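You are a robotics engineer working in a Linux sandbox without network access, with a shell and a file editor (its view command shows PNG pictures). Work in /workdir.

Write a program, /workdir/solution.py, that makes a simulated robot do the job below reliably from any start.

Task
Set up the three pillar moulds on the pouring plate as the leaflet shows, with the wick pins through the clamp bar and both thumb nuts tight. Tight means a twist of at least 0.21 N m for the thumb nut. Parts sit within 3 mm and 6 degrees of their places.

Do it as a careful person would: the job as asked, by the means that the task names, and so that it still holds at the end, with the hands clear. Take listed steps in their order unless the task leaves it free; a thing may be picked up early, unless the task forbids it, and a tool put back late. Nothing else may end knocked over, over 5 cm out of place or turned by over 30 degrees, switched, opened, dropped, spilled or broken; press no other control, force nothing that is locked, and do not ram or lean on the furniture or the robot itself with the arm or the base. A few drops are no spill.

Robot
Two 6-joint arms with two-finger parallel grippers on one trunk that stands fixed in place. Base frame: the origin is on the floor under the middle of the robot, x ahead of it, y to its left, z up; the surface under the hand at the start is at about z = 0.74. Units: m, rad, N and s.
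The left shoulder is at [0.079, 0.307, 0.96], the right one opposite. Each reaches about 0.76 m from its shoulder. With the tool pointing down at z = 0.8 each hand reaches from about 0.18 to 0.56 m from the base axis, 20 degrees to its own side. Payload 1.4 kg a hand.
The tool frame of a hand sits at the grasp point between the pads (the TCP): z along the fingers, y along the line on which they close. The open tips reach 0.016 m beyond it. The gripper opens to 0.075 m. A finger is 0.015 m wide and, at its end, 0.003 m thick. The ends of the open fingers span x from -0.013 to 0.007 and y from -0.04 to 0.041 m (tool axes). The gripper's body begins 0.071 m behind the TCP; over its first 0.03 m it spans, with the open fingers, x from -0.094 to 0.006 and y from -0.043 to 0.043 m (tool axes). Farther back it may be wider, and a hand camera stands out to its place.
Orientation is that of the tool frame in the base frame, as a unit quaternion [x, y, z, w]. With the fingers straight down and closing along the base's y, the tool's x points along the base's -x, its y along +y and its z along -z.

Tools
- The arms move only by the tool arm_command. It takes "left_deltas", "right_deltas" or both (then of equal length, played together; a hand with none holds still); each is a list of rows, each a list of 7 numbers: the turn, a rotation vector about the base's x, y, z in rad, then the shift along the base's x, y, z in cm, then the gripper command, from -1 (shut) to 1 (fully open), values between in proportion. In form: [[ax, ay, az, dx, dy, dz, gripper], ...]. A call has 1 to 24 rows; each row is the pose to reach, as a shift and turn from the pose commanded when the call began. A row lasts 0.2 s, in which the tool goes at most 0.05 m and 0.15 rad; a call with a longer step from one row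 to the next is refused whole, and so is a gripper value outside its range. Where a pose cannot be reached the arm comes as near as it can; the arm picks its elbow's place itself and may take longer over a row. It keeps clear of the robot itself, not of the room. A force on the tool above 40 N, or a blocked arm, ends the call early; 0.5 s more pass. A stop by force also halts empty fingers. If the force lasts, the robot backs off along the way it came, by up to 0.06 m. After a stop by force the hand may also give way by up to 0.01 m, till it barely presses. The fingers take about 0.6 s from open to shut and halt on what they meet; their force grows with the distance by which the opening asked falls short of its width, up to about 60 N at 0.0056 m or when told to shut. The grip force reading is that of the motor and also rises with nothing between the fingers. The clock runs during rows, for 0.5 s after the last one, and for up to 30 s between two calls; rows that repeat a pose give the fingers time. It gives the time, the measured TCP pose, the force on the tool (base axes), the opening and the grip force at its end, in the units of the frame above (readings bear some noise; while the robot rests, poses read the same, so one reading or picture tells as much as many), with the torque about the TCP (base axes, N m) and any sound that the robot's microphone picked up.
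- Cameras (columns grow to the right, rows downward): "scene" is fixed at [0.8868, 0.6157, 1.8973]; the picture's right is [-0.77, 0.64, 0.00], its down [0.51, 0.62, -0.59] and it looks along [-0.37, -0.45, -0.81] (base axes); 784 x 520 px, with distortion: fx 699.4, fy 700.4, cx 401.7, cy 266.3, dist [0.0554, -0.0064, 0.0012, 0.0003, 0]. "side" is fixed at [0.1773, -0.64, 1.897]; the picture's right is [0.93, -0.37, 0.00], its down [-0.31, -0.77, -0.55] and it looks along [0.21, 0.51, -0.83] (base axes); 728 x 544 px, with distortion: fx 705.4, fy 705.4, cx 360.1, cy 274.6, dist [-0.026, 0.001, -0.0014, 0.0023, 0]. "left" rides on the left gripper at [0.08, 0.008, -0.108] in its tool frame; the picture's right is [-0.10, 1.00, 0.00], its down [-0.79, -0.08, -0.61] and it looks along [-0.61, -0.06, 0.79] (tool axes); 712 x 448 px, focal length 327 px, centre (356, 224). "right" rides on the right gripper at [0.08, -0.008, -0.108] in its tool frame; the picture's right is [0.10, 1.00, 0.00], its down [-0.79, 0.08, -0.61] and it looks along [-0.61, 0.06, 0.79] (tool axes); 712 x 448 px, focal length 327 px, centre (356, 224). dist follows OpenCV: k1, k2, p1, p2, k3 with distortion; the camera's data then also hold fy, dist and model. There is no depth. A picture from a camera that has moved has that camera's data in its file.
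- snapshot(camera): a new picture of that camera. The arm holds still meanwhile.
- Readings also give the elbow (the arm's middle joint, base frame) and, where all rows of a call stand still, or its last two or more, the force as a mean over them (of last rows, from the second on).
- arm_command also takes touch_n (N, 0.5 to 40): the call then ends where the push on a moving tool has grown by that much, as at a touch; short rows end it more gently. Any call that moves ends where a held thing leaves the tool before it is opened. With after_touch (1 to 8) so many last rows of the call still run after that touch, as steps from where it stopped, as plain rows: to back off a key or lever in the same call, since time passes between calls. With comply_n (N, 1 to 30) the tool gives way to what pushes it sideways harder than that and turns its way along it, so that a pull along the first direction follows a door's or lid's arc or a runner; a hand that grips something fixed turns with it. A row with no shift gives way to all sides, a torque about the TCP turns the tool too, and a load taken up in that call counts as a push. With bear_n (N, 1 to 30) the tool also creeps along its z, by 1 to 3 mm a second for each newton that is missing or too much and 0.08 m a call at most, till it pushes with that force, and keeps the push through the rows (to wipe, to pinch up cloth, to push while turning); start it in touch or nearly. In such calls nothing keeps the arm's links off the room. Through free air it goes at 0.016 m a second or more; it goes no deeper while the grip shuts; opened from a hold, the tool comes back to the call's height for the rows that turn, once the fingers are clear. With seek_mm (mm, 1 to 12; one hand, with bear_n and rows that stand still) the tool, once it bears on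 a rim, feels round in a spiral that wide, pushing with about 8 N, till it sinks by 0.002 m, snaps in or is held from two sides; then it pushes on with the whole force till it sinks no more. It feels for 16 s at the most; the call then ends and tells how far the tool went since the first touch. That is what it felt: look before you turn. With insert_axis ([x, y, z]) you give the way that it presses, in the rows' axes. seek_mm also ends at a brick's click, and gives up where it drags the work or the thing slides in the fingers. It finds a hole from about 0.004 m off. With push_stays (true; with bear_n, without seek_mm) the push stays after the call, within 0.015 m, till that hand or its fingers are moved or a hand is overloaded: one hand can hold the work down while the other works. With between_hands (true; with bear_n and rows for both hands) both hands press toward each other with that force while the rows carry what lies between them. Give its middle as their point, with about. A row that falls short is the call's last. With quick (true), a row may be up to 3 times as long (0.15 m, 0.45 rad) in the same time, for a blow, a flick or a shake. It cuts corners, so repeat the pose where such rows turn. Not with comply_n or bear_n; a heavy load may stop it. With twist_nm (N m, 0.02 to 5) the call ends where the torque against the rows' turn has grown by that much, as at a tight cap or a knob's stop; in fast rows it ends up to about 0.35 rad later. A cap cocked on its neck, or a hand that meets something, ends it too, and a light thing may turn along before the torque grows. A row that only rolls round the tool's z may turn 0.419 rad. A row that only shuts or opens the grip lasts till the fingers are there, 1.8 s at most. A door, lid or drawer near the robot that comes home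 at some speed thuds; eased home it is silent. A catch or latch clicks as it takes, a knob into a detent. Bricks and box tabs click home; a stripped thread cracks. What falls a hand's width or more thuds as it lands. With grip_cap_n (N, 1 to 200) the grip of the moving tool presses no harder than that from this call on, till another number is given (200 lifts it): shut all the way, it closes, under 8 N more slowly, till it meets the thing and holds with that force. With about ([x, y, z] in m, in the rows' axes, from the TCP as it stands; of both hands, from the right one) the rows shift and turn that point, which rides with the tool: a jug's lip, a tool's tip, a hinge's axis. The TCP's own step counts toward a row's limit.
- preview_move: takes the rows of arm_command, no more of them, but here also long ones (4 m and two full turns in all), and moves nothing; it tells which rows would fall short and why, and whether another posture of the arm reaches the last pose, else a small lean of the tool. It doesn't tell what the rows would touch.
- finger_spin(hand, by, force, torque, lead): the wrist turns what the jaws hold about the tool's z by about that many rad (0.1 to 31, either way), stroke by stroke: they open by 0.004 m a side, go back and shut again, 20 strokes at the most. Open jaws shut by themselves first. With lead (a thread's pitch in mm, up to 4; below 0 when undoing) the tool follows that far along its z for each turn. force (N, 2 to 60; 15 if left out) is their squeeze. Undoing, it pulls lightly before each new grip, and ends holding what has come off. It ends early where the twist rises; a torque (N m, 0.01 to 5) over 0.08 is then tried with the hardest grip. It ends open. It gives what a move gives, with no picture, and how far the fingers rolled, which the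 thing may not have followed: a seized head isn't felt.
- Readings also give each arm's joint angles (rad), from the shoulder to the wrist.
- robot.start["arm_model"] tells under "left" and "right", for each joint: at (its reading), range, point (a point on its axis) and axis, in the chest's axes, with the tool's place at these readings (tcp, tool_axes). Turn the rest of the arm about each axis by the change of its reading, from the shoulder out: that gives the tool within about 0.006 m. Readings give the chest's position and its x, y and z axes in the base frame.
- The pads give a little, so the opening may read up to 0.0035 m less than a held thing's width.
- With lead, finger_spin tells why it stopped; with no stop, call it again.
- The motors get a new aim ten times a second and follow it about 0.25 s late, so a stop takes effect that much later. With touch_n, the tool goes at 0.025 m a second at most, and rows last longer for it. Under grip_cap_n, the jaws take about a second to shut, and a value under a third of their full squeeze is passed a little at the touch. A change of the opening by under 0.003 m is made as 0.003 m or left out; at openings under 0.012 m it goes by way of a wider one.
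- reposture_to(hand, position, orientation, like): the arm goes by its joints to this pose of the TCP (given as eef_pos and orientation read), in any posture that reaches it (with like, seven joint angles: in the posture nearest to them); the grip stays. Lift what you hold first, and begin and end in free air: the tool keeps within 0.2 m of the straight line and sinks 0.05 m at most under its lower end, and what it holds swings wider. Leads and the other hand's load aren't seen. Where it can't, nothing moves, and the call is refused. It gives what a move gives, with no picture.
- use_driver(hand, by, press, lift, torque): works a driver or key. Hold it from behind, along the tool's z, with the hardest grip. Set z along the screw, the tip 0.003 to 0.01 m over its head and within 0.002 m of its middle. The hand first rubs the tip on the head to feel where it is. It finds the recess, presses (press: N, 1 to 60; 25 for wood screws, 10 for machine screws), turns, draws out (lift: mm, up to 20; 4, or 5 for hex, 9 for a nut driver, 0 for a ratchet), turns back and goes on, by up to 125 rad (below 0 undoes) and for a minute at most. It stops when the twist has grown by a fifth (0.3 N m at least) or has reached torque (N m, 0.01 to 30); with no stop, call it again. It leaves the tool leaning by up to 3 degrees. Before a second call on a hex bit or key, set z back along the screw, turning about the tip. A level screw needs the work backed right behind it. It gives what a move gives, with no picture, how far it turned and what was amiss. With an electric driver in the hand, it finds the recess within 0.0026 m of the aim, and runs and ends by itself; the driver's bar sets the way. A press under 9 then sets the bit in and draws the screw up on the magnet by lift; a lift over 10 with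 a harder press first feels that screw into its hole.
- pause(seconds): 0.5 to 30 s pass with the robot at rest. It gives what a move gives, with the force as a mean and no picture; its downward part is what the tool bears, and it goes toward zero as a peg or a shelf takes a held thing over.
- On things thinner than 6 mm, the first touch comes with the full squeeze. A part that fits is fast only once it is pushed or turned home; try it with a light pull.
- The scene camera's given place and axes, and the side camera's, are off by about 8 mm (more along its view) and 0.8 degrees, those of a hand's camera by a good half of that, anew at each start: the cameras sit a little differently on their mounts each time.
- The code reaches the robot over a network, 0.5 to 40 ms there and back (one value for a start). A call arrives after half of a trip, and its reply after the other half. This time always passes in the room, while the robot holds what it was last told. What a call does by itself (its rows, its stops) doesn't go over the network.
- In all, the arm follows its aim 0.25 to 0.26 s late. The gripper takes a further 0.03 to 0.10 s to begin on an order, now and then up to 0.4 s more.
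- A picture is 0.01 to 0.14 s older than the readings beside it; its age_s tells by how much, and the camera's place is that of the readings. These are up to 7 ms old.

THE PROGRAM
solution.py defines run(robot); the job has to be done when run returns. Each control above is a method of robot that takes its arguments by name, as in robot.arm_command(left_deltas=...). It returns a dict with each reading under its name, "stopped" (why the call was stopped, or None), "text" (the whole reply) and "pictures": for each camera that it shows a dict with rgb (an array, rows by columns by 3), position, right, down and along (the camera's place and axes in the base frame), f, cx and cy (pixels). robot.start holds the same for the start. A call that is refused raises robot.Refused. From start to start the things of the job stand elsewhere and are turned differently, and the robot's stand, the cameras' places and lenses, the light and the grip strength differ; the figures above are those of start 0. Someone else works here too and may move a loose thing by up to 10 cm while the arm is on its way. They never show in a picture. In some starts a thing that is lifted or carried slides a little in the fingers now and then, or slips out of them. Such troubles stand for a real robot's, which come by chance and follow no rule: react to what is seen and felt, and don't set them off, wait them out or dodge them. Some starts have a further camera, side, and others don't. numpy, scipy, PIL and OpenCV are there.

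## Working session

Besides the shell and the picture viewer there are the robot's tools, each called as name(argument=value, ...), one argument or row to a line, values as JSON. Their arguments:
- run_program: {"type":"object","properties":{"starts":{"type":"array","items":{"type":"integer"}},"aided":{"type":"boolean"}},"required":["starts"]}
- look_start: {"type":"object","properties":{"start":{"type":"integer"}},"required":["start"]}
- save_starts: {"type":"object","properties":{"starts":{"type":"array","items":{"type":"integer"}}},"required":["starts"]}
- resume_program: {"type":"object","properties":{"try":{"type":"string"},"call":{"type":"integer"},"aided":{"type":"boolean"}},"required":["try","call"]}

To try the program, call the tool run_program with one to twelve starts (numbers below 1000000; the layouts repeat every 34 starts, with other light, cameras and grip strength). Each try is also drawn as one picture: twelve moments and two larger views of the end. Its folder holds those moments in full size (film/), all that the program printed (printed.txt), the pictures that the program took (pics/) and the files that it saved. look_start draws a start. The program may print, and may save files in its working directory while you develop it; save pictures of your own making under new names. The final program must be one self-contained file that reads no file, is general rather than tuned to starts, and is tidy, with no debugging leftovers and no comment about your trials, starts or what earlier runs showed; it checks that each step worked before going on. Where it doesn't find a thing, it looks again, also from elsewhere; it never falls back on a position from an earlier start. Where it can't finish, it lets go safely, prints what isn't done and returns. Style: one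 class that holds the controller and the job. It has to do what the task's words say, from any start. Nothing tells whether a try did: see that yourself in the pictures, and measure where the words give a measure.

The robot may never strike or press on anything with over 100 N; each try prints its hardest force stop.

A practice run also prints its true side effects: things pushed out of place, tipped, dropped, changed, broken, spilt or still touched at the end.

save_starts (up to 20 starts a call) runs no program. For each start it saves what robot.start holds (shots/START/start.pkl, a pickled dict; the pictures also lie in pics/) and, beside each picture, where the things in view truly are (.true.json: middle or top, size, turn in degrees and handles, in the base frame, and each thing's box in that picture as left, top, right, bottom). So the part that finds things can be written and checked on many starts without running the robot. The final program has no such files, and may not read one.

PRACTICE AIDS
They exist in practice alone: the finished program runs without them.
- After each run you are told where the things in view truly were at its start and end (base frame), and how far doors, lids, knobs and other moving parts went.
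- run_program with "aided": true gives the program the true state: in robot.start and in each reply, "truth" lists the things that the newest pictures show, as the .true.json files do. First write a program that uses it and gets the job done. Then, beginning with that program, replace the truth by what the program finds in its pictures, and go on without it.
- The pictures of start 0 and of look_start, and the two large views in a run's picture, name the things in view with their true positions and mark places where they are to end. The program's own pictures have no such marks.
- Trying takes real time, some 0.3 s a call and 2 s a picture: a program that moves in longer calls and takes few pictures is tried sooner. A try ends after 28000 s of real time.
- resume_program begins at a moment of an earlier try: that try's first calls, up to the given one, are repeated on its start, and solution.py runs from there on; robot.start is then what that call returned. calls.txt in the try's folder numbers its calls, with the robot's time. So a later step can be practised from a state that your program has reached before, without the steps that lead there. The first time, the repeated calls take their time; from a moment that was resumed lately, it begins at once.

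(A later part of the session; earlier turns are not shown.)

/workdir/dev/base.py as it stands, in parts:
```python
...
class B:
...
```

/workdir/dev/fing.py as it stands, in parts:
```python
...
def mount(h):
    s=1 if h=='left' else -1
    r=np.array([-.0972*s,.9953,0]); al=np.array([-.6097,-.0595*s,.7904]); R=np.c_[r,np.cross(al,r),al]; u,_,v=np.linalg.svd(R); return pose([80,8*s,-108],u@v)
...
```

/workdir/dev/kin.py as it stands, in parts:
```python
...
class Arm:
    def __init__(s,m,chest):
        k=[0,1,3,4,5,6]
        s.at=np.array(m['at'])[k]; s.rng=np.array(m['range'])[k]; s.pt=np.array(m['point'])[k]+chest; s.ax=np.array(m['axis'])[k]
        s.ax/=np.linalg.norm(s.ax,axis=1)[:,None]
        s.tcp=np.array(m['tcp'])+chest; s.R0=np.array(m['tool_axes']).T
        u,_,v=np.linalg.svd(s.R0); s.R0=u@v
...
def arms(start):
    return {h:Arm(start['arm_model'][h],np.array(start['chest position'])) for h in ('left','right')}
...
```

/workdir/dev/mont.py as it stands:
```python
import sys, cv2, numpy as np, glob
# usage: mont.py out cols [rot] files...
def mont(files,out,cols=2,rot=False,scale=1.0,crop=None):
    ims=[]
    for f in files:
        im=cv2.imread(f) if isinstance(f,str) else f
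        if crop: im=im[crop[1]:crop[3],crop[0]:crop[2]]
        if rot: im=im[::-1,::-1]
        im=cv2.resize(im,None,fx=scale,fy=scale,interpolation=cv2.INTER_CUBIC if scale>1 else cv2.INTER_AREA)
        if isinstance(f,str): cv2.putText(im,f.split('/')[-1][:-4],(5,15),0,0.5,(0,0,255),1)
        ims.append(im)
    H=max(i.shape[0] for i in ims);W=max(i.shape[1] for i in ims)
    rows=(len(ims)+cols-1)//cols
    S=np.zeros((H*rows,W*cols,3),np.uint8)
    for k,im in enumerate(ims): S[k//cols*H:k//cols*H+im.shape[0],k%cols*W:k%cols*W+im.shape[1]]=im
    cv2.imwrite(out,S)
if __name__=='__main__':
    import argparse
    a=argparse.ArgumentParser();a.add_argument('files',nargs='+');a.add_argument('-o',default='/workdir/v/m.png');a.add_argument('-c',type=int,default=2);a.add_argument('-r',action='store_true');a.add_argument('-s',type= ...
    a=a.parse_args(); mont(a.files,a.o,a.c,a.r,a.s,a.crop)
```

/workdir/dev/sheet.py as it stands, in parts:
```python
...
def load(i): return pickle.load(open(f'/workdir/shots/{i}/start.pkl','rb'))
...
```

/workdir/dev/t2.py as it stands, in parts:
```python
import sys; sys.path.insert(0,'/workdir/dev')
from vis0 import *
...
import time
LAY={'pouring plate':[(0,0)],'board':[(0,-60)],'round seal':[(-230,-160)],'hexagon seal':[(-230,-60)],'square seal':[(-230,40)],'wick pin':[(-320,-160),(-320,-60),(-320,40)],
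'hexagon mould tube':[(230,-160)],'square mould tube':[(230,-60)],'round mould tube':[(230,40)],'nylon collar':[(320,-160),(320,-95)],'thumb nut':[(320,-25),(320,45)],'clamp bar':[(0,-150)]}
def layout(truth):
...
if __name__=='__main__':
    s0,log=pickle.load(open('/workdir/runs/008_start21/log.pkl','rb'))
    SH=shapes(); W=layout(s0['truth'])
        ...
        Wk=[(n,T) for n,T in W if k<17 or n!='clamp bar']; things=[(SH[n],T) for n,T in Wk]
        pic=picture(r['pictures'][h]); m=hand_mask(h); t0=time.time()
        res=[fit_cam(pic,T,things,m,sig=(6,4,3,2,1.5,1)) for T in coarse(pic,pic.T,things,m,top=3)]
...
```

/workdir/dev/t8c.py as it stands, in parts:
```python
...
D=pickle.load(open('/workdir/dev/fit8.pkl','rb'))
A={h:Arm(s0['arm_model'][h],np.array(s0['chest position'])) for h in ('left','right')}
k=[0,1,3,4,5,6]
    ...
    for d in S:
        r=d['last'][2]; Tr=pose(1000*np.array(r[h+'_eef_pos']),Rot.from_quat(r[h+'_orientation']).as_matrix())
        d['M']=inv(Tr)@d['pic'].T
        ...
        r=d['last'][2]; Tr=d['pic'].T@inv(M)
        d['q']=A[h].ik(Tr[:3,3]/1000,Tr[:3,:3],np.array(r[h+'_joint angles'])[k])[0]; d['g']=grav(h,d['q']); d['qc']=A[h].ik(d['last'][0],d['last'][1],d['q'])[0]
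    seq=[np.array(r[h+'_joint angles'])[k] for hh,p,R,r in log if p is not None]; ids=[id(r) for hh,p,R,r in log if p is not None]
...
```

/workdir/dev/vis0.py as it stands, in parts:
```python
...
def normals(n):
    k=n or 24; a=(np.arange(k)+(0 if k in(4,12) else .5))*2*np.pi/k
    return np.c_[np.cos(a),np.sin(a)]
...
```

```bash
mkdir -p /workdir/src; cd /workdir; cat > src/a_head.py <<'E'
"""Sets up the pillar mould rack: seals, wick pins, tubes, clamp bar, collars and thumb nuts.

Lengths are in mm, angles in rad, poses are 4 x 4 matrices. The hand cameras measure each part by
fitting its edges. One Kalman filter holds the parts' poses together with the errors of the arms
and of the camera mounts, so every picture also calibrates the arm that took it.
"""
from types import SimpleNamespace as Record

import cv2
import numpy as np
from scipy.spatial import ConvexHull
from scipy.spatial.transform import Rotation

HANDS = ('left', 'right')
JOINTS = [0, 1, 3, 4, 5, 6]             # the six real joints among the seven readings
DEG = np.pi / 180
TABLE, BOARD = 740., 751.               # heights of the table and of the work board on it
OPEN = 75.
POCKETS = {'hexagon': (6, 26, -78), 'round': (0, 28, 0), 'square': (4, 24, 78)}   # sides, half width, place
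STUDS = (-130, 130)
STUD_TOP = 142.5
FINGER_OUTLINE = np.array([[-37.6, 1.1, -29.1], [-14.2, 0, -.1], [-5.7, 0, 8.9], [-2.1, .6, 14.9], [5.9, .9, 14.9],
                           [8, 2.5, 13.4], [9, 5.6, -9.1], [9.9, 7.6, -20.1], [9.5, 22, -53.1]])
PAD = np.array([1., 0, 11])             # the point of the tool frame that is put on a part's axis


def pose(place=(0, 0, 0), turn=None, yaw=0.):
    T = twist([*place, 0, 0, yaw])
    if turn is not None:
        T[:3, :3] = turn
    return T


def twist(x):
    """The pose, or poses, for rows of a shift and a rotation vector."""
    x = np.array(x, float)
    T = np.tile(np.eye(4), x.shape[:-1] + (1, 1))
    T[..., :3, :3] = Rotation.from_rotvec(x[..., 3:]).as_matrix()
    T[..., :3, 3] = x[..., :3]
    return T


def inv(T):
    return np.linalg.inv(T)


def put(T, points):
    return points @ np.swapaxes(T[..., :3, :3], -1, -2) + T[..., None, :3, 3]


def shifted(T, by):
    return pose(by) @ T


def gap(A, B):
    """The shift and the rotation vector that lead from pose A to pose B, in the outer frame's axes."""
    turn = Rotation.from_matrix(B[..., :3, :3] @ np.swapaxes(A[..., :3, :3], -1, -2))
    return np.concatenate([B[..., :3, 3] - A[..., :3, 3], turn.as_rotvec()], -1)


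def moved(T, by):
    """The inverse of gap: T shifted and turned about its own origin."""
    return pose(T[:3, 3] + by[:3], Rotation.from_rotvec(by[3:]).as_matrix() @ T[:3, :3])


def skew(v):
    return np.array([[0, -v[2], v[1]], [v[2], 0, -v[0]], [-v[1], v[0], 0]])


def adjoint(T):
    R = T[:3, :3]
    return np.block([[R, skew(T[:3, 3]) @ R], [np.zeros((3, 3)), R]])


def spread(across, up, tilt, turn):
    """A pose covariance from standard deviations in mm and degrees."""
    return np.diag(np.square([across, across, up, tilt * DEG, tilt * DEG, turn * DEG]))


def pointing(tilt, yaw):
    """The tool's orientation with the fingers tilted from straight down toward the heading yaw."""
    return Rotation.from_euler('ZY', [yaw, np.pi - tilt]).as_matrix()


def heading(T):
    return np.arctan2(T[1, 0], T[0, 0])


def flats(sides):
    angle = (np.arange(sides or 24) + (sides == 6) / 2) * 2 * np.pi / (sides or 24)
    return np.c_[np.cos(angle), np.sin(angle)]


def corners(sides, half, x):
    N, h = flats(sides), np.resize(half, sides)
    return np.array([np.linalg.solve(N[[i - 1, i]], h[[i - 1, i]]) for i in range(sides)]) + [x, 0]


def line(a, b, step):
    """Samples of an edge: rows of a point, the edge's direction and the length that the sample stands for."""
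    a, b = np.array(a, float), np.array(b, float)
    length = np.linalg.norm(b - a)
    n = max(2, int(length / step))
    return np.c_[a + (np.arange(n)[:, None] + .5) / n * (b - a), np.tile([*(b - a) / length, length / n], (n, 1))]


def ring(sides, half, z, x=0, step=2.):
    if sides:
        C = np.c_[corners(sides, half, x), np.full(sides, z)]
        return np.vstack([line(C[i - 1], C[i], step) for i in range(sides)])
    n = max(12, int(2 * np.pi * half / step))
    c, s = np.cos(np.arange(n) * 2 * np.pi / n), np.sin(np.arange(n) * 2 * np.pi / n)
    return np.c_[x + half * c, half * s, np.full(n, z), -s, c, 0 * c, np.full(n, 2 * np.pi * half / n)]


def prism(sides, half, z0, z1, x=0):
    """The faces of an upright prism: rows of the outward normal and the offset."""
    N = flats(sides)
    return np.vstack([np.c_[N, np.zeros(len(N)), np.resize(half, len(N)) + N[:, 0] * x], [0, 0, 1, z1], [0, 0, -1, -z0]])


def model(rings, walls, solids, **facts):
    """A part's look and bulk. Its origin is the middle of its underside.

    rings: level edges (sides, half width, z, x), walls: (sides, half width, z0, z1, x),
    solids: a wall's numbers and the half width and floor of a hole in it, or None.
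    """
    edges = [ring(*r, step=2. if np.max(r[1]) < 100 else 5.) for r in rings]
    edges += [line([*c, z0], [*c, z1], 2.) for sides, half, z0, z1, x in walls if sides for c in corners(sides, half, x)]
    bodies = [(prism(*s[:5]), s[5] and prism(s[0], s[5][0], s[5][1], s[3] + 1, s[4])) for s in solids]
    cloud = np.vstack([ring(sides, half, z, x, 9.)[::6 if np.max(half) < 5 else 1, :3] for sides, half, z0, z1, x, _ in solids
                       for z in np.linspace(z0, z1, 2 + int((z1 - z0) / (5 if np.max(half) < 5 else 20)))])
    middle = (cloud.min(0) + cloud.max(0)) / 2
    return Record(edges=np.vstack(edges), rods=[w[1:] for w in walls if not w[0]], bodies=bodies, cloud=cloud,
                  middle=middle, radius=np.linalg.norm(cloud - middle, axis=1).max(), **facts)


def kit():
    """The models of the parts.

    sides: symmetry (0 is round), width and height: of the grip, tone: points that show the part's colour.
    """
    parts = {}
    rings, walls = [(4, (149.6, 44.6), .5, 0), (4, (149.6, 44.6), 11.6, 0)], []
    solids = [(4, (150, 45), 0, 12, 0, None)]
    for form, (n, a, x) in POCKETS.items():
        rim, boss = a + .45 + 3.15 * (np.cos(np.pi / n) if n else 1), a - 5.9
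        rings += [(n, rim, 12, x), (n, rim, 16.9, x), (n, a + .45, 15.5, x), (n, a + .45, 12, x)]
        solids += [(n, rim, 12, 15.5, x, (a + .45, 0)), (n, rim, 15.5, 17, x, (a + 1.8, 0))]
        parts[form + ' seal'] = model(
            [(n, half, z, 0) for half, z in ((a, .8), (a, 11.7), (boss, 12), (boss, 18.4), (boss - 1.5, 20), (13.65, 20),
                                             (12.45, 18.8), (12.45, 12))],
            [(n, a, .8, 11.7, 0), (n, boss, 12, 18.4, 0)],
            [(n, a, .8, 11.7, 0, None), (n, boss, 11.7, 18.4, 0, (12.45, 12)), (n, boss - 1.5, 18.4, 20, 0, (13.65, 12))],
            sides=n, width=2 * a, height=11, tone=ring(n, a - 3, 12)[:, :3])
        parts[form + ' tube'] = model(
            [(n, a - 3, 0, 0), (n, a - 3, 85, 0), (n, a - 5.5, 84.8, 0)], [(n, a - 3, 0, 85, 0)],
            [(n, a - 3, 0, 85, 0, (a - 5.5, -1))], sides=n, width=2 * a - 6, height=62, tone=ring(n, a - 3, 60)[:, :3])
    for x in STUDS:
        rings += [(0, 3.9, 12, x), (0, 2.9, STUD_TOP, x)]
        walls += [(0, 3.95, 12, 140, x)]
        solids += [(0, 4, 12, 140.5, x, None), (0, 2.9, 140.5, STUD_TOP, x, None)]
    parts['plate'] = model(rings, walls, solids, sides=1, width=90, height=7, tone=line([-145, 38, 12], [145, 38, 12], 9)[:, :3])
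    parts['wick pin'] = model([(0, 11.8, .2, 0), (0, 12, 4.4, 0)], [(0, 1.5, 4.4, 107, 0)],
                              [(0, 12, 0, 4.4, 0, None), (0, 1.5, 4.4, 108, 0, None)],
                              sides=0, width=3, height=48, tone=ring(0, 7, 4.4)[:, :3])
    parts['clamp bar'] = model(
        [(4, (150, 11), 0, 0), (4, (150, 11), 12, 0)] + [(0, 4.55, 12, x) for x in STUDS]
        + [(0, 2.8, 12, x) for _, _, x in POCKETS.values()], [(4, (150, 11), 0, 12, 0)], [(4, (150, 11), 0, 12, 0, None)],
        sides=2, width=22, height=7, tone=line([-145, 7, 12], [145, 7, 12], 9)[:, :3])
    parts['collar'] = model([(0, 11, .2, 0), (0, 11, 9, 0), (0, 4.4, 8.1, 0)], [(0, 11, 0, 9, 0)],
                            [(0, 11, 0, 8.1, 0, (4.4, -1)), (0, 11, 8.1, 9, 0, (5.5, -1))],
                            sides=0, width=22, height=6.5, tone=ring(0, 8, 9)[:, :3])
    parts['thumb nut'] = model([(0, 14.7, 4, 0), (0, 14.7, 14, 0), (0, 13.7, 15.1, 0), (0, 4.3, 15, 0), (0, 9.3, 0, 0)],
                               [(0, 14.7, 4, 14, 0)],
                               [(0, 9.3, 0, 4, 0, None), (0, 14.7, 4, 14, 0, None), (0, 13.7, 14, 15, 0, None)],
                               sides=0, width=29, height=9, tone=ring(0, 9, 15)[:, :3])
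    parts['board'] = model([(4, (380, 160), 0, 0)], [], [(4, (380, 160), -11, 0, 0, None)], sides=2)
    return parts


def gripper(opening):
    """The hand in its tool frame as convex bodies: the fingers, the body, the wrist and the camera."""
    def slab(*rows):
        return [(x, y, z) for z, x0, x1, y0, y1 in rows for x in (x0, x1) for y in (y0, y1)]

    knee = (-19, -32, 10, 0, 8)
    finger = [slab((16, -3, 5.5, 0, 2.5), (12, -7, 8, 0, 3.3), knee),
              slab(knee, (-42, -60, 10, 0, 18), (-54, -95, 10, 0, 24), (-71, -95, 10, 0, 31))]
    pieces = [(np.array(p) + [0, opening / 2, 0]) * [1, side, 1] for side in (-1, 1) for p in finger]
    pieces += [slab((-59, -95, 10, -45, 45), (-110, -95, 10, -45, 45)), slab((-110, -80, -8, -36, 36), (-205, -80, -8, -36, 36)),
               slab((-105, 0, 70, -12, 12), (-128, 0, 70, -12, 12)),
               slab((-97, 90, 91, -22, 22), (-118, 66, 109, -22, 22), (-139, 84, 85, -22, 22))]
    faces = [np.unique(ConvexHull(p).equations.round(6), axis=0) * [1, 1, 1, -1] for p in pieces]
    edges = np.vstack([line(*(FINGER_OUTLINE[i:i + 2] + [0, opening / 2, 0]) * [1, side, 1], 2.)
                       for side in (-1, 1) for i in range(len(FINGER_OUTLINE) - 1)])
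    return Record(faces=faces, bodies=[(f + [0, 0, 0, 1.2], None) for f in faces[:5]], cloud=np.vstack(pieces), edges=edges,
                  rods=[], middle=np.array([-40., 0, -45]), radius=120.)


def depth(faces, points):
    """How far points lie outside a convex body; negative inside."""
    return (points @ faces[:, :3].T - faces[:, 3]).max(-1)


def crossing(faces, grow, points, eye):
    """The stretch of each line of sight, from its point (0) to the eye (1), that lies inside a convex body."""
    a = points @ faces[:, :3].T - faces[:, 3] - grow
    d = faces[:, :3] @ eye - faces[:, 3] - grow - a
    t = -a / np.where(np.abs(d) < 1e-9, 1e-9, d)
    return np.where(d <= -1e-9, t, 0).max(1), np.where(d > -1e-9, t, 1).min(1)


def hidden(shape, points, eye):
    result = np.zeros(len(points), bool)
    for body, hole in shape.bodies:
        enter, leave = crossing(body, -.3, points, eye)
        hit = leave > enter
        if hole is not None and hit.any():
            first, last = crossing(hole, .3, points[hit], eye)
            hit[hit] = (first > enter[hit] + 1e-6) | (last < leave[hit] - 1e-6)
        result |= hit
    return result

E
cat > src/b_belief.py <<'E'

class MouldRack:
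    """The controller and the job."""

    def __init__(self, robot):
        self.robot, self.reply = robot, robot.start
        self.kit = kit()
        self.P = np.zeros((0, 0))
        self.nodes, self.things = [], []
        self.arms = {hand: self.make_arm(hand) for hand in HANDS}
        self.plate = self.board = None

    # ---- The filter: a tree of uncertain poses ----

    def add_node(self, T, parent, covariance, **facts):
        n = len(self.P)
        self.P = np.pad(self.P, (0, 6))
        self.P[n:, n:] = covariance
        self.nodes.append(Record(T=T, parent=parent, block=slice(n, n + 6), **facts))
        return self.nodes[-1]

    def add_thing(self, name, T):
        self.things.append(self.add_node(T, None, self.resting(30, 20), name=name, shape=self.kit[name], placed=False))
        return self.things[-1]

    @staticmethod
    def resting(across, turn):
        return spread(across, .15, .1, turn)

    def reset(self, node, T, parent, covariance):
        """Forgets what was known of a node and gives it a pose relative to a parent."""
        node.T, node.parent = T, parent
        self.P[node.block] = self.P[:, node.block] = 0
        self.P[node.block, node.block] = covariance

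    def locate(self, node):
        """A node's pose in the base frame, and how it changes in its own axes with the filter's state."""
        J = np.zeros((6, len(self.P)))
        if node is None:
            return np.eye(4), J
        T, J = self.locate(node.parent)
        if hasattr(node, 'hand'):
            arm = self.arms[node.hand]
            F, rates = self.forward(arm, arm.q + arm.offset.T)
            link = inv(arm.foot) @ F
            T, J = T @ link, adjoint(inv(link)) @ J
            J[:, arm.offset.block] = np.kron(np.eye(2), F[:3, :3].T) @ rates
        J = adjoint(inv(node.T)) @ J
        J[:, node.block] += np.eye(6)
        return T @ node.T, J

    def where(self, node):
        return self.locate(node)[0]

    def correct(self, G, H, pull):
        """A Kalman update by a measurement of G x with information H and information vector pull."""
        K = self.P @ G.T @ inv(np.eye(6) + H @ G @ self.P @ G.T)
        x = K @ pull
        self.P -= K @ H @ G @ self.P
        self.P = (self.P + self.P.T) / 2
        for node in self.nodes:
            node.T = node.T + x[node.block] if node.T.ndim == 1 else node.T @ twist(x[node.block])

    # ---- The arms ----

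    def make_arm(self, hand):
        spec, chest = self.reply['arm_model'][hand], 1000 * np.array(self.reply['chest position'])
        points = 1000 * np.array(spec['point'])[JOINTS] + chest
        axes = np.array(spec['axis'])[JOINTS]
        axes /= np.linalg.norm(axes, axis=1)[:, None]
        screws = np.zeros((6, 4, 4))
        for K, axis, point in zip(screws, axes, points):
            K[:3, :3], K[:3, 3] = skew(axis), np.cross(point, axis)
        tool = pose(1000 * np.array(spec['tcp']) + chest, Rotation.from_matrix(np.transpose(spec['tool_axes'])).as_matrix())
        arm = Record(hand=hand, points=points, axes=axes, screws=screws, zero=np.array(spec['at'])[JOINTS], zero_tool=tool,
                     limits=np.array(spec['range'])[JOINTS].T, foot=pose(points[0]), grip=OPEN, load=None)
        self.read(arm)
        arm.aim = arm.seen_at = arm.reading
        picture = self.reply['pictures'][hand]
        camera = pose(1000 * np.array(picture['position']), Rotation.from_matrix(
            np.c_[picture['right'], picture['down'], picture['along']]).as_matrix())
        arm.offset = self.add_node(np.zeros(6), None, np.diag(np.square([.7, .8, .8, 1.8, 1.8, 1.8])) * DEG ** 2)
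        arm.base = self.add_node(arm.foot, None, spread(6, 4, .5, .5))
        arm.tool = self.add_node(np.eye(4), arm.base, spread(.5, .5, .12, .12), hand=hand)
        arm.camera = self.add_node(inv(arm.reading) @ camera, arm.tool, spread(4, 6, .6, .4))
        return arm

    def read(self, arm):
        r, hand = self.reply, arm.hand
        arm.reading = pose(1000 * np.array(r[hand + '_eef_pos']), Rotation.from_quat(r[hand + '_orientation']).as_matrix())
        arm.q = self.backward(arm, arm.reading, np.array(r[hand + '_joint angles'])[JOINTS], arm.limits + [[-1], [1]], 2)[0]
        arm.opening = 1000 * r[hand + '_width']

    @staticmethod
    def forward(arm, q):
        """The tool's pose for joint angles q, and its rates of shift and turn for each joint."""
        T, points, axes = np.tile(np.eye(4), q.shape[:-1] + (1, 1)), [], []
        for i, K in enumerate(arm.screws):
            points.append(T[..., :3, :3] @ arm.points[i] + T[..., :3, 3])
            axes.append(T[..., :3, :3] @ arm.axes[i])
            angle = (q[..., i] - arm.zero[i])[..., None, None]
            T = T @ (np.eye(4) + np.sin(angle) * K + (1 - np.cos(angle)) * (K @ K))
        T = T @ arm.zero_tool
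        points, axes = np.stack(points, -2), np.stack(axes, -2)
        return T, np.swapaxes(np.concatenate([np.cross(axes, T[..., None, :3, 3] - points), axes], -1), -1, -2)

    def backward(self, arm, T, q, limits, rounds):
        """Joint angles for poses T, from the guess q on, and by how much they miss."""
        weight = np.array([1, 1, 1, 200, 200, 200.])
        for _ in range(rounds):
            F, rates = self.forward(arm, q)
            J = rates * weight[:, None]
            step = np.linalg.solve(np.swapaxes(J, -1, -2) @ J + 10 * np.eye(6),
                                   np.swapaxes(J, -1, -2) @ (gap(F, T) * weight)[..., None])[..., 0]
            q = np.clip(q + step / np.maximum(1, np.abs(step).max(-1, keepdims=True) / .5), *limits)
        return q, np.linalg.norm(gap(self.forward(arm, q)[0], T) * weight, axis=-1)

    def true_pose(self, arm, q):
        """Where the tool truly is at joint readings q."""
        return arm.base.T @ inv(arm.foot) @ self.forward(arm, q + arm.offset.T)[0] @ arm.tool.T

    def joints_for(self, arm, T, guess=None):
        """The joint readings at which the tool truly is at T, and by how much they miss."""
        T = arm.foot @ inv(arm.base.T) @ T @ inv(arm.tool.T)
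        rounds = 6
        if guess is None:
            out = T[..., :2, 3] - arm.points[0, :2]
            guess = np.array([0, .4, 1.5, .8, 1.57, 0]) - np.arctan2(out[..., 1:], out[..., :1]) * np.eye(6)[0]
            rounds = 14
        q, miss = self.backward(arm, T, guess + arm.offset.T, arm.limits + arm.offset.T + [[.02], [-.02]], rounds)
        return q - arm.offset.T, miss

E
cat > src/c_vision.py <<'E'
    # ---- Seeing ----

    def view(self, arm, picture):
        """Prepares a hand camera's picture. The small error of the arm's model is partly new in each."""
        keep = .7 * np.exp(-np.linalg.norm(gap(arm.seen_at, arm.reading) * [1, 1, 1, 200, 200, 200]) / 50)
        block = arm.tool.block
        arm.tool.T = twist(keep * gap(np.eye(4), arm.tool.T))
        self.P[block] *= keep
        self.P[:, block] *= keep
        self.P[block, block] += (1 - keep ** 2) * spread(.5, .5, .12, .12)
        arm.seen_at = arm.reading
        image = cv2.GaussianBlur(picture['rgb'].astype(np.float32), (0, 0), .5)
        return Record(arm=arm, image=image, f=picture['f'], centre=np.array([picture['cx'], picture['cy']]) - .5,
                      hand=gripper(arm.opening + (arm.load is not None)), grain=None, scores={})

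    @staticmethod
    def pixels(view, points):
        return view.f * points[..., :2] / np.maximum(points[..., 2:], 1) + view.centre

    @staticmethod
    def inside(view, uv):
        return ((uv > 3) & (uv < np.array(view.image.shape[1::-1]) - 4)).all(-1)

    def blockers(self, view, thing=None):
        """What may hide a thing: shapes with their poses in the camera's frame."""
        back = inv(self.where(view.arm.camera))
        other, = (arm for arm in self.arms.values() if arm is not view.arm)
        return [(t.shape, back @ self.where(t)) for t in self.things if t not in (thing, self.board)] + [
            (view.hand, inv(view.arm.camera.T)), (gripper(other.opening), back @ self.where(other.tool))]

    def outline(self, view, shape, T, blockers):
        """The visible edge samples of a shape at pose T in the camera's frame, and which share of it they are."""
        eye, edges = inv(T)[:3, 3], [shape.edges]
        for radius, z0, z1, x in shape.rods:
            out = eye[:2] - [x, 0]
            if np.linalg.norm(out) > 1.05 * radius:
                for angle in np.arctan2(out[1], out[0]) + np.array([-1, 1]) * np.arccos(radius / np.linalg.norm(out)):
                    foot = [x + radius * np.cos(angle), radius * np.sin(angle)]
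                    edges.append(line([*foot, z0], [*foot, z1], 3.))
        edges = np.vstack(edges)
        if shape is not view.hand:
            edges = edges[~hidden(shape, edges[:, :3], eye)]
        points = put(T, edges[:, :3])
        shown = (points[:, 2] > 20) & self.inside(view, self.pixels(view, points))
        rays = points / np.linalg.norm(points, axis=1)[:, None]
        for other, U in blockers:
            middle = put(U, other.middle)[0]
            near = shown & (np.linalg.norm(np.cross(rays, middle), axis=1) < other.radius + 3)
            if near.any():
                shown[near] = ~hidden(other, put(inv(U), points[near]), inv(U)[:3, 3])
        edges, points = edges[shown], points[shown]
        along = 10 * (self.pixels(view, points + .1 * edges[:, 3:6] @ T[:3, :3].T) - self.pixels(view, points))
        scale = np.linalg.norm(along, axis=1) + 1e-9
        return Record(points=edges[:, :3], normals=along[:, ::-1] * [-1, 1] / scale[:, None],
                      weights=np.minimum(scale * edges[:, 6] / 3, 1), share=shown.mean() if len(shown) else 0)

    def slopes(self, view, edge, T):
        """How each sample moves across its edge in the picture as the shape moves in its own axes."""
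        points = put(T, edge.points)
        across = view.f / points[:, 2:] * np.c_[edge.normals, -(edge.normals * points[:, :2]).sum(1) / points[:, 2]]
        across = across @ T[:3, :3]
        return self.pixels(view, points), np.c_[across, np.cross(edge.points, across)]

    @staticmethod
    def steps(view, uv, normals, reach):
        """Colour steps along each sample's normal: their distances and how clear they are."""
        offsets = np.arange(-reach - 1, reach + 1.1, .5)
        grid = uv[:, None] + offsets[:, None] * normals[:, None]
        lines = [cv2.remap(view.image, (grid + k * normals[:, None, ::-1] * [1, -1]).astype(np.float32), None,
                           cv2.INTER_CUBIC, borderMode=cv2.BORDER_REPLICATE) for k in (-1, 0, 1)]
        profile = sum(lines) / 3
        slope = np.linalg.norm(profile[:, 2:] - profile[:, :-2], axis=2)
        a, b, c = slope[:, :-2], slope[:, 1:-1], slope[:, 2:]
        askew = np.linalg.norm(lines[2] - lines[0], axis=2)[:, 2:-2] / 2
        clear = np.where((b > a) & (b >= c) & (b > 4), b ** 2 / (b ** 2 + 10 ** 2 + 6 * askew ** 2), 0)
        best = np.argsort(-clear, 1)[:, :5]
        places = offsets[2:-2] + .25 * (a - c) / np.minimum(a - 2 * b + c, -1e-6)
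        return np.take_along_axis(places, best, 1), np.take_along_axis(clear, best, 1)

    def fit(self, view, shape, T, S, x, blockers):
        """Draws a shape onto the picture's edges, from T moved by x on, with S as the prior covariance of x."""
        result = Record(score=0., x=x, size=0., share=0.)
        for widths in ((2.5, 2.5, 2, 1.6, 1.3), (1.2, 1, .8, .7, .7, .7)):
            U = T @ twist(x)
            edge = self.outline(view, shape, U, blockers)
            if edge.weights.sum() < 6:
                return result
            start = self.pixels(view, put(U, edge.points))
            places, clear = self.steps(view, start, edge.normals, int(3 * widths[0]))
            for width in widths:
                uv, J = self.slopes(view, edge, T @ twist(x))
                off = places - ((uv - start) * edge.normals).sum(1)[:, None]
                match = clear * np.exp(-.5 * (off / width) ** 2)
                total = match.sum(1)
                weights = edge.weights * total / (total + .3)
                H = J.T @ (J * weights[:, None]) / (1.3 * width) ** 2
                pull = J.T @ (edge.weights * (match * off).sum(1) / (total + .3)) / (1.3 * width) ** 2 + H @ x
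                x = S @ np.linalg.solve(np.eye(6) + H @ S, pull)
        return Record(score=weights.sum() / edge.weights.sum(), x=x, H=H, pull=pull, size=edge.weights.sum(), share=edge.share)

    def rate(self, view, edge, poses):
        """How well the grain of the picture runs along an outline at each of many poses."""
        if view.grain is None:
            gx, gy = (cv2.Sobel(view.image, cv2.CV_32F, dx, 1 - dx) / 8 for dx in (1, 0))
            xx, xy, yy = (gx * gx).sum(2), (gx * gy).sum(2), (gy * gy).sum(2)
            view.grain = cv2.GaussianBlur(np.dstack([xx - yy, 2 * xy]) / (xx + yy + 8 ** 2)[..., None], (0, 0), 1.8)
        some = slice(None, None, 1 + len(edge.points) // 90)
        nx, ny = edge.normals[some].T
        grain = cv2.remap(view.grain, self.pixels(view, put(poses, edge.points[some])).astype(np.float32), None, cv2.INTER_LINEAR)
        return (grain[..., 0] * (nx * nx - ny * ny) + grain[..., 1] * 2 * nx * ny) @ edge.weights[some] / edge.weights[some].sum()

    def hunt(self, view, shape, T, S, blockers):
        """The best fit of a shape whose pose is T give or take S."""
        edge = self.outline(view, shape, T, blockers)
        starts = [np.zeros(6)]
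        if edge.weights.sum() > 6:
            J = self.slopes(view, edge, T)[1]
            doubt = np.sqrt(np.einsum('ij,jk,ik->i', J, S, J).mean())
            if doubt > 2.2:
                values, vectors = np.linalg.eigh(S)
                root = vectors * np.sqrt(np.maximum(values, 0))
                X = 1.3 * self.dice.standard_normal((int(min(300 * doubt, 8000)), 6)) @ root.T
                for jitter in (.3, .15, .07):
                    elite = X[np.argsort(-self.rate(view, edge, T @ twist(X)))[:40]]
                    X = np.vstack([elite, np.repeat(elite, 25, 0) + jitter * self.dice.standard_normal((1000, 6)) @ root.T])
                for x in X[np.argsort(-self.rate(view, edge, T @ twist(X)))[:300]]:
                    if len(starts) < 4 and all(np.std(J @ (x - s)) > 2 for s in starts):
                        starts.append(x)
        return max((self.fit(view, shape, T, S, x, blockers) for x in starts), key=lambda f: f.score)

    def expect(self, view, node):
        """A node's pose in the camera's frame, how that changes with the state, and its covariance."""
        (W, J), (C, JC) = self.locate(node), self.locate(view.arm.camera)
        G = J - adjoint(inv(W) @ C) @ JC
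        return inv(C) @ W, G, G @ self.P @ G.T

    def accept(self, G, found, T):
        """Feeds a fit to the filter, allowing for the errors that all edges of a thing share."""
        soften = inv(np.eye(6) + found.H @ spread(.1, .1, .05, .05) * (np.linalg.norm(T[:3, 3]) / 150) ** 2)
        self.correct(G, soften @ found.H, soften @ found.pull)

    def see_fingers(self, view):
        """Measures from the open fingers how the camera sits on its mount."""
        camera = view.arm.camera
        T = inv(camera.T)
        G = np.zeros((6, len(self.P)))
        G[:, camera.block] = -adjoint(camera.T)
        found = self.hunt(view, view.hand, T, G @ self.P @ G.T, [])
        if found.score > .55:
            self.accept(G, found, 3 * T)
        return found.score > .55

    def measure(self, view, thing, slack=None):
        """Fits one thing to the picture. Returns the score, or None where too little of it shows.

        slack: how far the thing may have been shifted without the filter's knowledge.
        """
        T, G, S = self.expect(view, thing)
        blockers = self.blockers(view, thing)
        found = self.hunt(view, thing.shape, T, S if slack is None else S + slack, blockers)
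        if found.size < 15 or found.share < (.25 if thing.shape.radius < 100 else .05):
            return None
        if found.score > GOOD:
            blur = inv(found.H + 1e-6 * np.eye(6)) + spread(.3, .3, .2, .2)
            if slack is not None and found.x @ np.linalg.solve(S + blur, found.x) > 14:
                self.P[thing.block, thing.block] += 4 * slack
            self.accept(G, found, T)
        return found.score

    def study(self, view):
        """Measures every thing near enough in the picture, the plate and the board first."""
        eye = self.where(view.arm.camera)[:3, 3]
        distance = {id(t): np.linalg.norm(self.where(t)[:3, 3] - eye) for t in self.things}
        for thing in sorted(self.things, key=lambda t: distance[id(t)] / t.shape.radius):
            if distance[id(thing)] < 330 + 2 * thing.shape.radius:
                view.scores[id(thing)] = self.measure(view, thing, None if thing is self.board else self.resting(1, 1))

    def tinted(self, view, name, T):
        """Whether the picture has a part's colour where the part would be."""
        uv = self.pixels(view, put(T, self.kit[name].tone))
        uv = uv[self.inside(view, uv)].astype(int)
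        if not len(uv):
            return False
        hue, saturation, _ = cv2.cvtColor(np.median(view.image[uv[:, 1], uv[:, 0]], 0)[None, None] / 255, cv2.COLOR_RGB2HSV)[0, 0]
        if name not in HUES:
            return saturation < .45
        return saturation > .3 and abs((hue - HUES[name] + 180) % 360 - 180) < 22

    def scan(self, view, name, spots, yaws, blockers):
        """Fits of a kind of part that stands upright within 30 mm of one of the spots."""
        shape, back = self.kit[name], inv(self.where(view.arm.camera))
        grid = np.mgrid[-30:31:3, -30:31:3, :1].reshape(3, -1).T
        leads = []
        for spot in spots:
            for yaw in yaws:
                W = pose(spot, yaw=yaw)
                edge = self.outline(view, shape, back @ W, blockers)
                if edge.share < .3 or edge.weights.sum() < 12:
                    break
                poses = np.tile(W, (len(grid), 1, 1))
                poses[:, :3, 3] += grid
                rates = self.rate(view, edge, back @ poses)
                leads.append((rates.max(), poses[rates.argmax()]))
        finds, tried = [], []
        for _, W in sorted(leads, key=lambda lead: -lead[0])[:40]:
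            near = sum(np.linalg.norm(W[:3, 3] - other) < 15 for other in tried)
            if len(tried) < 8 and near < 2 and self.tinted(view, name, back @ W):
                tried.append(W[:3, 3])
                G = -adjoint(inv(back @ W)) @ self.locate(view.arm.camera)[1]
                turn = 180 / shape.sides / len(yaws) if len(yaws) > 1 else 4 * (shape.sides > 0)
                fit = self.hunt(view, shape, back @ W, self.resting(2, turn) + G @ self.P @ G.T * np.outer(*2 * [[0, 0, 1, 1, 1, 0]]),
                                blockers)
                U = W @ twist(fit.x)
                if fit.share > .5 and fit.size > 12:
                    finds.append(Record(name=name, score=fit.score, T=pose([*U[:2, 3], W[2, 3]], yaw=heading(U))))
        return finds

E
sed -i "s/^PAD = /GOOD = .5                               # the share of a part's edges that a picture has to show\nHUES = {'round seal': 178, 'hexagon seal': 27, 'square seal': 340, 'clamp bar': 18, 'thumb nut': 43}\nPAD = /" src/a_head.py
sed -i "s/        self.plate = self.board = None/        self.plate = self.board = None\n        self.dice = np.random.default_rng(0)/" src/b_belief.py
cat > dev/o1.py <<'E'
import sys,pickle,time; sys.path.insert(0,'/workdir/dev')
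from t2 import layout
exec(''.join(open(f'/workdir/src/{n}.py').read() for n in ('a_head','b_belief','c_vision')))
np.set_printoptions(precision=2,suppress=True,linewidth=220)
s0,log=pickle.load(open('/workdir/runs/008_start21/log.pkl','rb'))
m=MouldRack(Record(start=s0))
NM=lambda n:n.replace(' mould','').replace('pouring ','').replace('nylon ','')
for h in HANDS:
    a=m.arms[h]; M0=a.camera.T; t=time.time(); print(m.see_fingers(m.view(a,s0['pictures'][h])),gap(np.eye(4),inv(M0)@a.camera.T),time.time()-t)
L=layout(s0['truth'])
for n,T in L:
    t=m.add_thing(NM(n),T); m.reset(t,T,None,m.resting(1,.5))
    if n=='board': m.board=t
k=0
for h,p,R,r in log:
    if p is not None:
        m.reply=r; [m.read(a) for a in m.arms.values()]; continue
    t0=time.time(); v=m.view(m.arms[h],r['pictures'][h]); C0=m.where(v.arm.camera); m.study(v); d=gap(C0,m.where(v.arm.camera))
    print(k,h,d[:3],d[3:]/DEG,' '.join(f"{t.name[0]}{t.name.split()[-1][:2]}{v.scores[id(t)]:.2f}" for t in m.things if v.scores.get(id(t)) is not None),round(time.time()-t0,2)); k+=1
for (n,T),t in zip(L,m.things): d=gap(T,m.where(t)); print(n,d[:3],d[3:]/DEG)
for a in m.arms.values(): print(a.offset.T/DEG,gap(a.foot,a.base.T))
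E
python3 dev/o1.py
```

```text
True [ 4.34  0.08 -1.77 -0.    0.   -0.  ] 0.08828186988830566
True [-0.05  0.89  3.01  0.   -0.   -0.01] 0.07428503036499023Traceback (most recent call last):
  File "/workdir/dev/o1.py", line 18, in <module>
    t0=time.time(); v=m.view(m.arms[h],r['pictures'][h]); C0=m.where(v.arm.camera); m.study(v); d=gap(C0,m.where(v.arm.camera))
                                                                                    ~~~~~~~^^^
  File "<string>", line 535, in study
  File "<string>", line 518, in measure
  File "<string>", line 387, in blockers
ValueError: The truth value of an array with more than one element is ambiguous. Use a.any() or a.all()
```

```bash
cd /workdir; python3 - <<'E'
s=open('src/c_vision.py').read()
s=s.replace("if t not in (thing, self.board)]","if t is not thing and t is not self.board]")
s=s.replace(", grain=None, scores={})",", grain=None)")
a=s.index("        distance = {id(t)"); b=s.index("    def tinted")
s=s[:a]+'''        for thing in self.things:
            thing.score, thing.distance = None, np.linalg.norm(self.where(thing)[:3, 3] - eye)
        for thing in sorted(self.things, key=lambda t: t.distance / t.shape.radius):
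            if thing.distance < 330 + 2 * thing.shape.radius:
                thing.score = self.measure(view, thing, None if thing is self.board else self.resting(1, 1))

'''+s[b:]
open('src/c_vision.py','w').write(s)
s=open('dev/o1.py').read().replace("v.scores[id(t)]","t.score").replace("v.scores.get(id(t))","t.score"); open('dev/o1.py','w').write(s)
E
python3 dev/o1.py
```

```text
True [ 4.34  0.08 -1.77 -0.    0.   -0.  ] 0.08062362670898438
True [-0.05  0.89  3.01  0.   -0.   -0.01] 0.08382821083068848
0 left [-0.29  6.84 -4.57] [-1.22 -1.85 -0.1 ] ppl0.23 bbo0.68 rse0.67 hse0.67 wpi0.66 wpi0.62 cba0.55 0.4
1 left [-0.19 -1.87  1.11] [0.65 0.22 0.27] ppl0.38 bbo0.59 rse0.70 hse0.70 sse0.67 wpi0.69 wpi0.71 cba0.61 0.23
2 left [-0.26 -1.1   0.82] [-0.05  0.55  0.28] ppl0.68 bbo0.66 rse0.72 hse0.70 sse0.67 wpi0.71 wpi0.72 wpi0.66 cba0.72 0.26
3 left [-0.48 -4.47 -1.  ] [ 0.44 -0.04  0.06] ppl0.59 bbo0.52 hse0.71 sse0.70 wpi0.69 wpi0.62 0.27
4 left [ 0.48 -2.59  0.46] [0.33 0.15 0.04] ppl0.58 bbo0.44 hse0.70 sse0.69 wpi0.69 wpi0.71 0.24
5 left [-0.01 -1.91  0.85] [0.03 0.16 0.1 ] ppl0.67 bbo0.55 hse0.71 sse0.68 wpi0.70 wpi0.66 0.2
6 left [-0.31 -2.47  0.55] [0.25 0.16 0.18] ppl0.56 bbo0.45 sse0.70 wpi0.66 0.2
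7 left [ 0.1  -3.06  1.19] [0.28 0.21 0.1 ] ppl0.63 bbo0.28 sse0.71 wpi0.70 0.32
8 left [1.04 0.07 0.48] [ 0.03 -0.06 -0.08] bbo0.64 hse0.70 sse0.70 wpi0.71 wpi0.72 0.17
9 left [0.65 0.34 0.48] [-0.04 -0.08  0.11] bbo0.66 sse0.70 wpi0.72 wpi0.70 0.17
10 left [ 0.2  -0.74  0.5 ] [-0.16 -0.04  0.04] bbo0.27 sse0.68 wpi0.72 0.11
11 left [ 0.17 -0.52 -0.33] [0.38 0.07 0.13] ppl0.63 bbo0.30 sse0.59 cba0.63 0.16
12 left [ 0.47 -0.87 -0.5 ] [ 0.27 -0.16  0.11] ppl0.66 bbo0.31 sse0.70 0.11
13 left [ 0.32 -1.4  -1.28] [ 0.42 -0.12 -0.04] ppl0.61 bbo0.19 rtu0.43 0.22
14 left [ 0.2  -0.35  0.32] [-0.07  0.04 -0.16] ppl0.58 bbo0.25 rtu0.15 0.19
15 left [-1.62 -1.73 -2.36] [ 0.83 -0.09  0.2 ] ppl0.64 bbo0.21 stu0.69 0.22
16 left [-0.16  0.94 -0.38] [ 0.07 -0.01 -0.32] ppl0.62 bbo0.39 stu0.68 rtu0.70 0.17
17 left [-1.23  0.68  0.07] [ 0.25 -0.15 -0.  ] ppl0.61 rse0.72 hse0.71 wpi0.68 cba0.09 0.28
18 left [-0.77 -0.21  0.2 ] [ 0.5   0.05 -0.09] ppl0.64 bbo0.58 hse0.70 sse0.68 htu0.66 cba0.11 0.2
19 left [-1.68  0.    0.97] [ 0.01 -0.17 -0.07] ppl0.57 bbo0.59 cba0.12 0.35
20 left [-0.09 -1.5   0.11] [ 0.29 -0.07 -0.18] ppl0.66 bbo0.42 cba0.15 0.33
21 left [0. 0. 0.] [0. 0. 0.]  0.15
22 left [-0.65  0.42 -0.15] [ 0.32  0.12 -0.42] ppl0.69 bbo0.71 0.25
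23 left [-0.49  0.28 -0.47] [ 0.42  0.04 -0.13] ppl0.67 bbo0.63 sse0.72 stu0.71 cba0.01 0.17
24 left [-0.91  0.15 -1.31] [ 0.33 -0.06 -0.15] ppl0.67 bbo0.65 hse0.70 sse0.70 wpi0.71 wpi0.74 0.19
25 left [-0.32 -1.03 -0.8 ] [ 0.24  0.11 -0.35] ppl0.65 bbo0.58 rse0.69 hse0.71 sse0.68 wpi0.72 wpi0.71 wpi0.69 cba0.01 0.21
26 left [-0.93 -1.13 -0.64] [0.53 0.02 0.04] ppl0.63 bbo0.67 cba0.13 0.18
27 left [-1.14 -0.55 -0.55] [ 0.17  0.03 -0.06] ppl0.70 bbo0.67 hse0.72 sse0.71 wpi0.72 wpi0.74 wpi0.75 0.2
28 left [ 0.08 -0.31 -0.9 ] [-0.02 -0.03 -0.11] ppl0.56 bbo0.55 rse0.70 hse0.68 wpi0.72 wpi0.74 wpi0.73 cba0.09 0.15
29 right [-11.16  -6.99   2.83] [ 2.06 -3.33  0.24] ppl0.27 bbo0.70 htu0.44 stu0.39 cco0.59 tnu0.25 cba0.26 0.59
30 right [ 6.36  0.61 -3.46] [ 0.25  1.43 -0.59] ppl0.35 bbo0.22 htu0.37 stu0.32 rtu0.25 cco0.56 tnu0.29 tnu0.26 cba0.22 0.6
31 right [2.49 2.38 0.54] [ 0.57 -0.06 -0.3 ] ppl0.25 bbo0.56 stu0.34 rtu0.23 tnu0.21 0.34
32 right [0. 0. 0.] [0. 0. 0.] ppl0.32 bbo0.02 rtu0.27 0.23
33 right [ 2.75  0.45 -1.81] [-0.11  0.28 -0.13] bbo0.46 stu0.41 cco0.64 tnu0.26 tnu0.27 0.33
34 right [ 1.94  0.66 -1.73] [-0.04  0.68  0.13] bbo0.57 stu0.31 rtu0.35 cco0.57 tnu0.26 tnu0.21 0.44
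35 right [ 1.79 -0.26 -1.55] [-0.22  0.23 -0.08] bbo0.45 stu0.37 cco0.59 tnu0.21 tnu0.33 0.29
36 right [0. 0. 0.] [0. 0. 0.] bbo0.33 rtu0.18 tnu0.50 tnu0.31 0.25
37 right [0. 0. 0.] [0. 0. 0.] bbo0.43 rtu0.26 tnu0.25 tnu0.26 0.25
38 right [-3.99 -2.52 -4.  ] [-0.22 -0.6   0.37] ppl0.48 bbo0.43 htu0.51 stu0.36 rtu0.29 cco0.64 tnu0.15 tnu0.29 0.41
39 right [-4.45 -1.32 -0.6 ] [ 0.21 -0.14  0.15] ppl0.21 bbo0.21 stu0.54 rtu0.18 tnu0.28 tnu0.19 cba0.03 0.27
40 right [-1.72  0.24 -2.12] [-0.18  0.19 -0.21] ppl0.15 bbo0.31 htu0.62 stu0.57 rtu0.23 cco0.68 cco0.63 tnu0.21 cba0.13 0.23
41 right [0. 0. 0.] [0. 0. 0.] ppl0.20 bbo0.19 cba0.13 0.23
pouring plate [ 0.41 -3.03 -0.18] [ 0.09  0.13 -0.34]
board [-2.69 -3.24 -0.68] [ 0.51 -0.03 -0.68]
round seal [-0.09  0.11  0.45] [-0.51 -0.04  2.21]
hexagon seal [ 0.05 -1.02  0.26] [-0.42  0.15 -0.65]
square seal [ 0.22 -2.09 -0.39] [-0.26  0.07 -0.53]
wick pin [ 1.22  0.49 -0.22] [-0.45  0.03 -0.03]
wick pin [ 1.26 -0.81 -0.21] [-0.49  0.26  0.05]
wick pin [ 1.35 -2.18 -0.43] [-0.38  0.03 -0.01]
hexagon mould tube [ 0.   -1.69  1.54] [ 0.45 -0.1   1.47]
square mould tube [2.66 1.2  0.66] [-0.03  0.31 -0.55]
round mould tube [-1.44 -0.97  0.02] [0.01 0.01 0.  ]
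nylon collar [6.77 0.65 0.04] [-0.01  0.   -0.  ]
nylon collar [7.96 1.64 0.49] [ 0.39 -0.9  -0.36]
thumb nut [0. 0. 0.] [0. 0. 0.]
thumb nut [0. 0. 0.] [0. 0. 0.]
clamp bar [-0.31  1.37  0.51] [ 0.21 -0.16 -0.19]
[ 0.3   1.61 -0.83 -1.59  0.93 -0.07] [-7.92  1.26  0.09 -0.   -0.02 -0.  ]
[ 0.79 -2.23  0.97  0.48 -0.55  1.81] [  8.5  -11.8  -17.78   0.02  -0.03   0.01]
```

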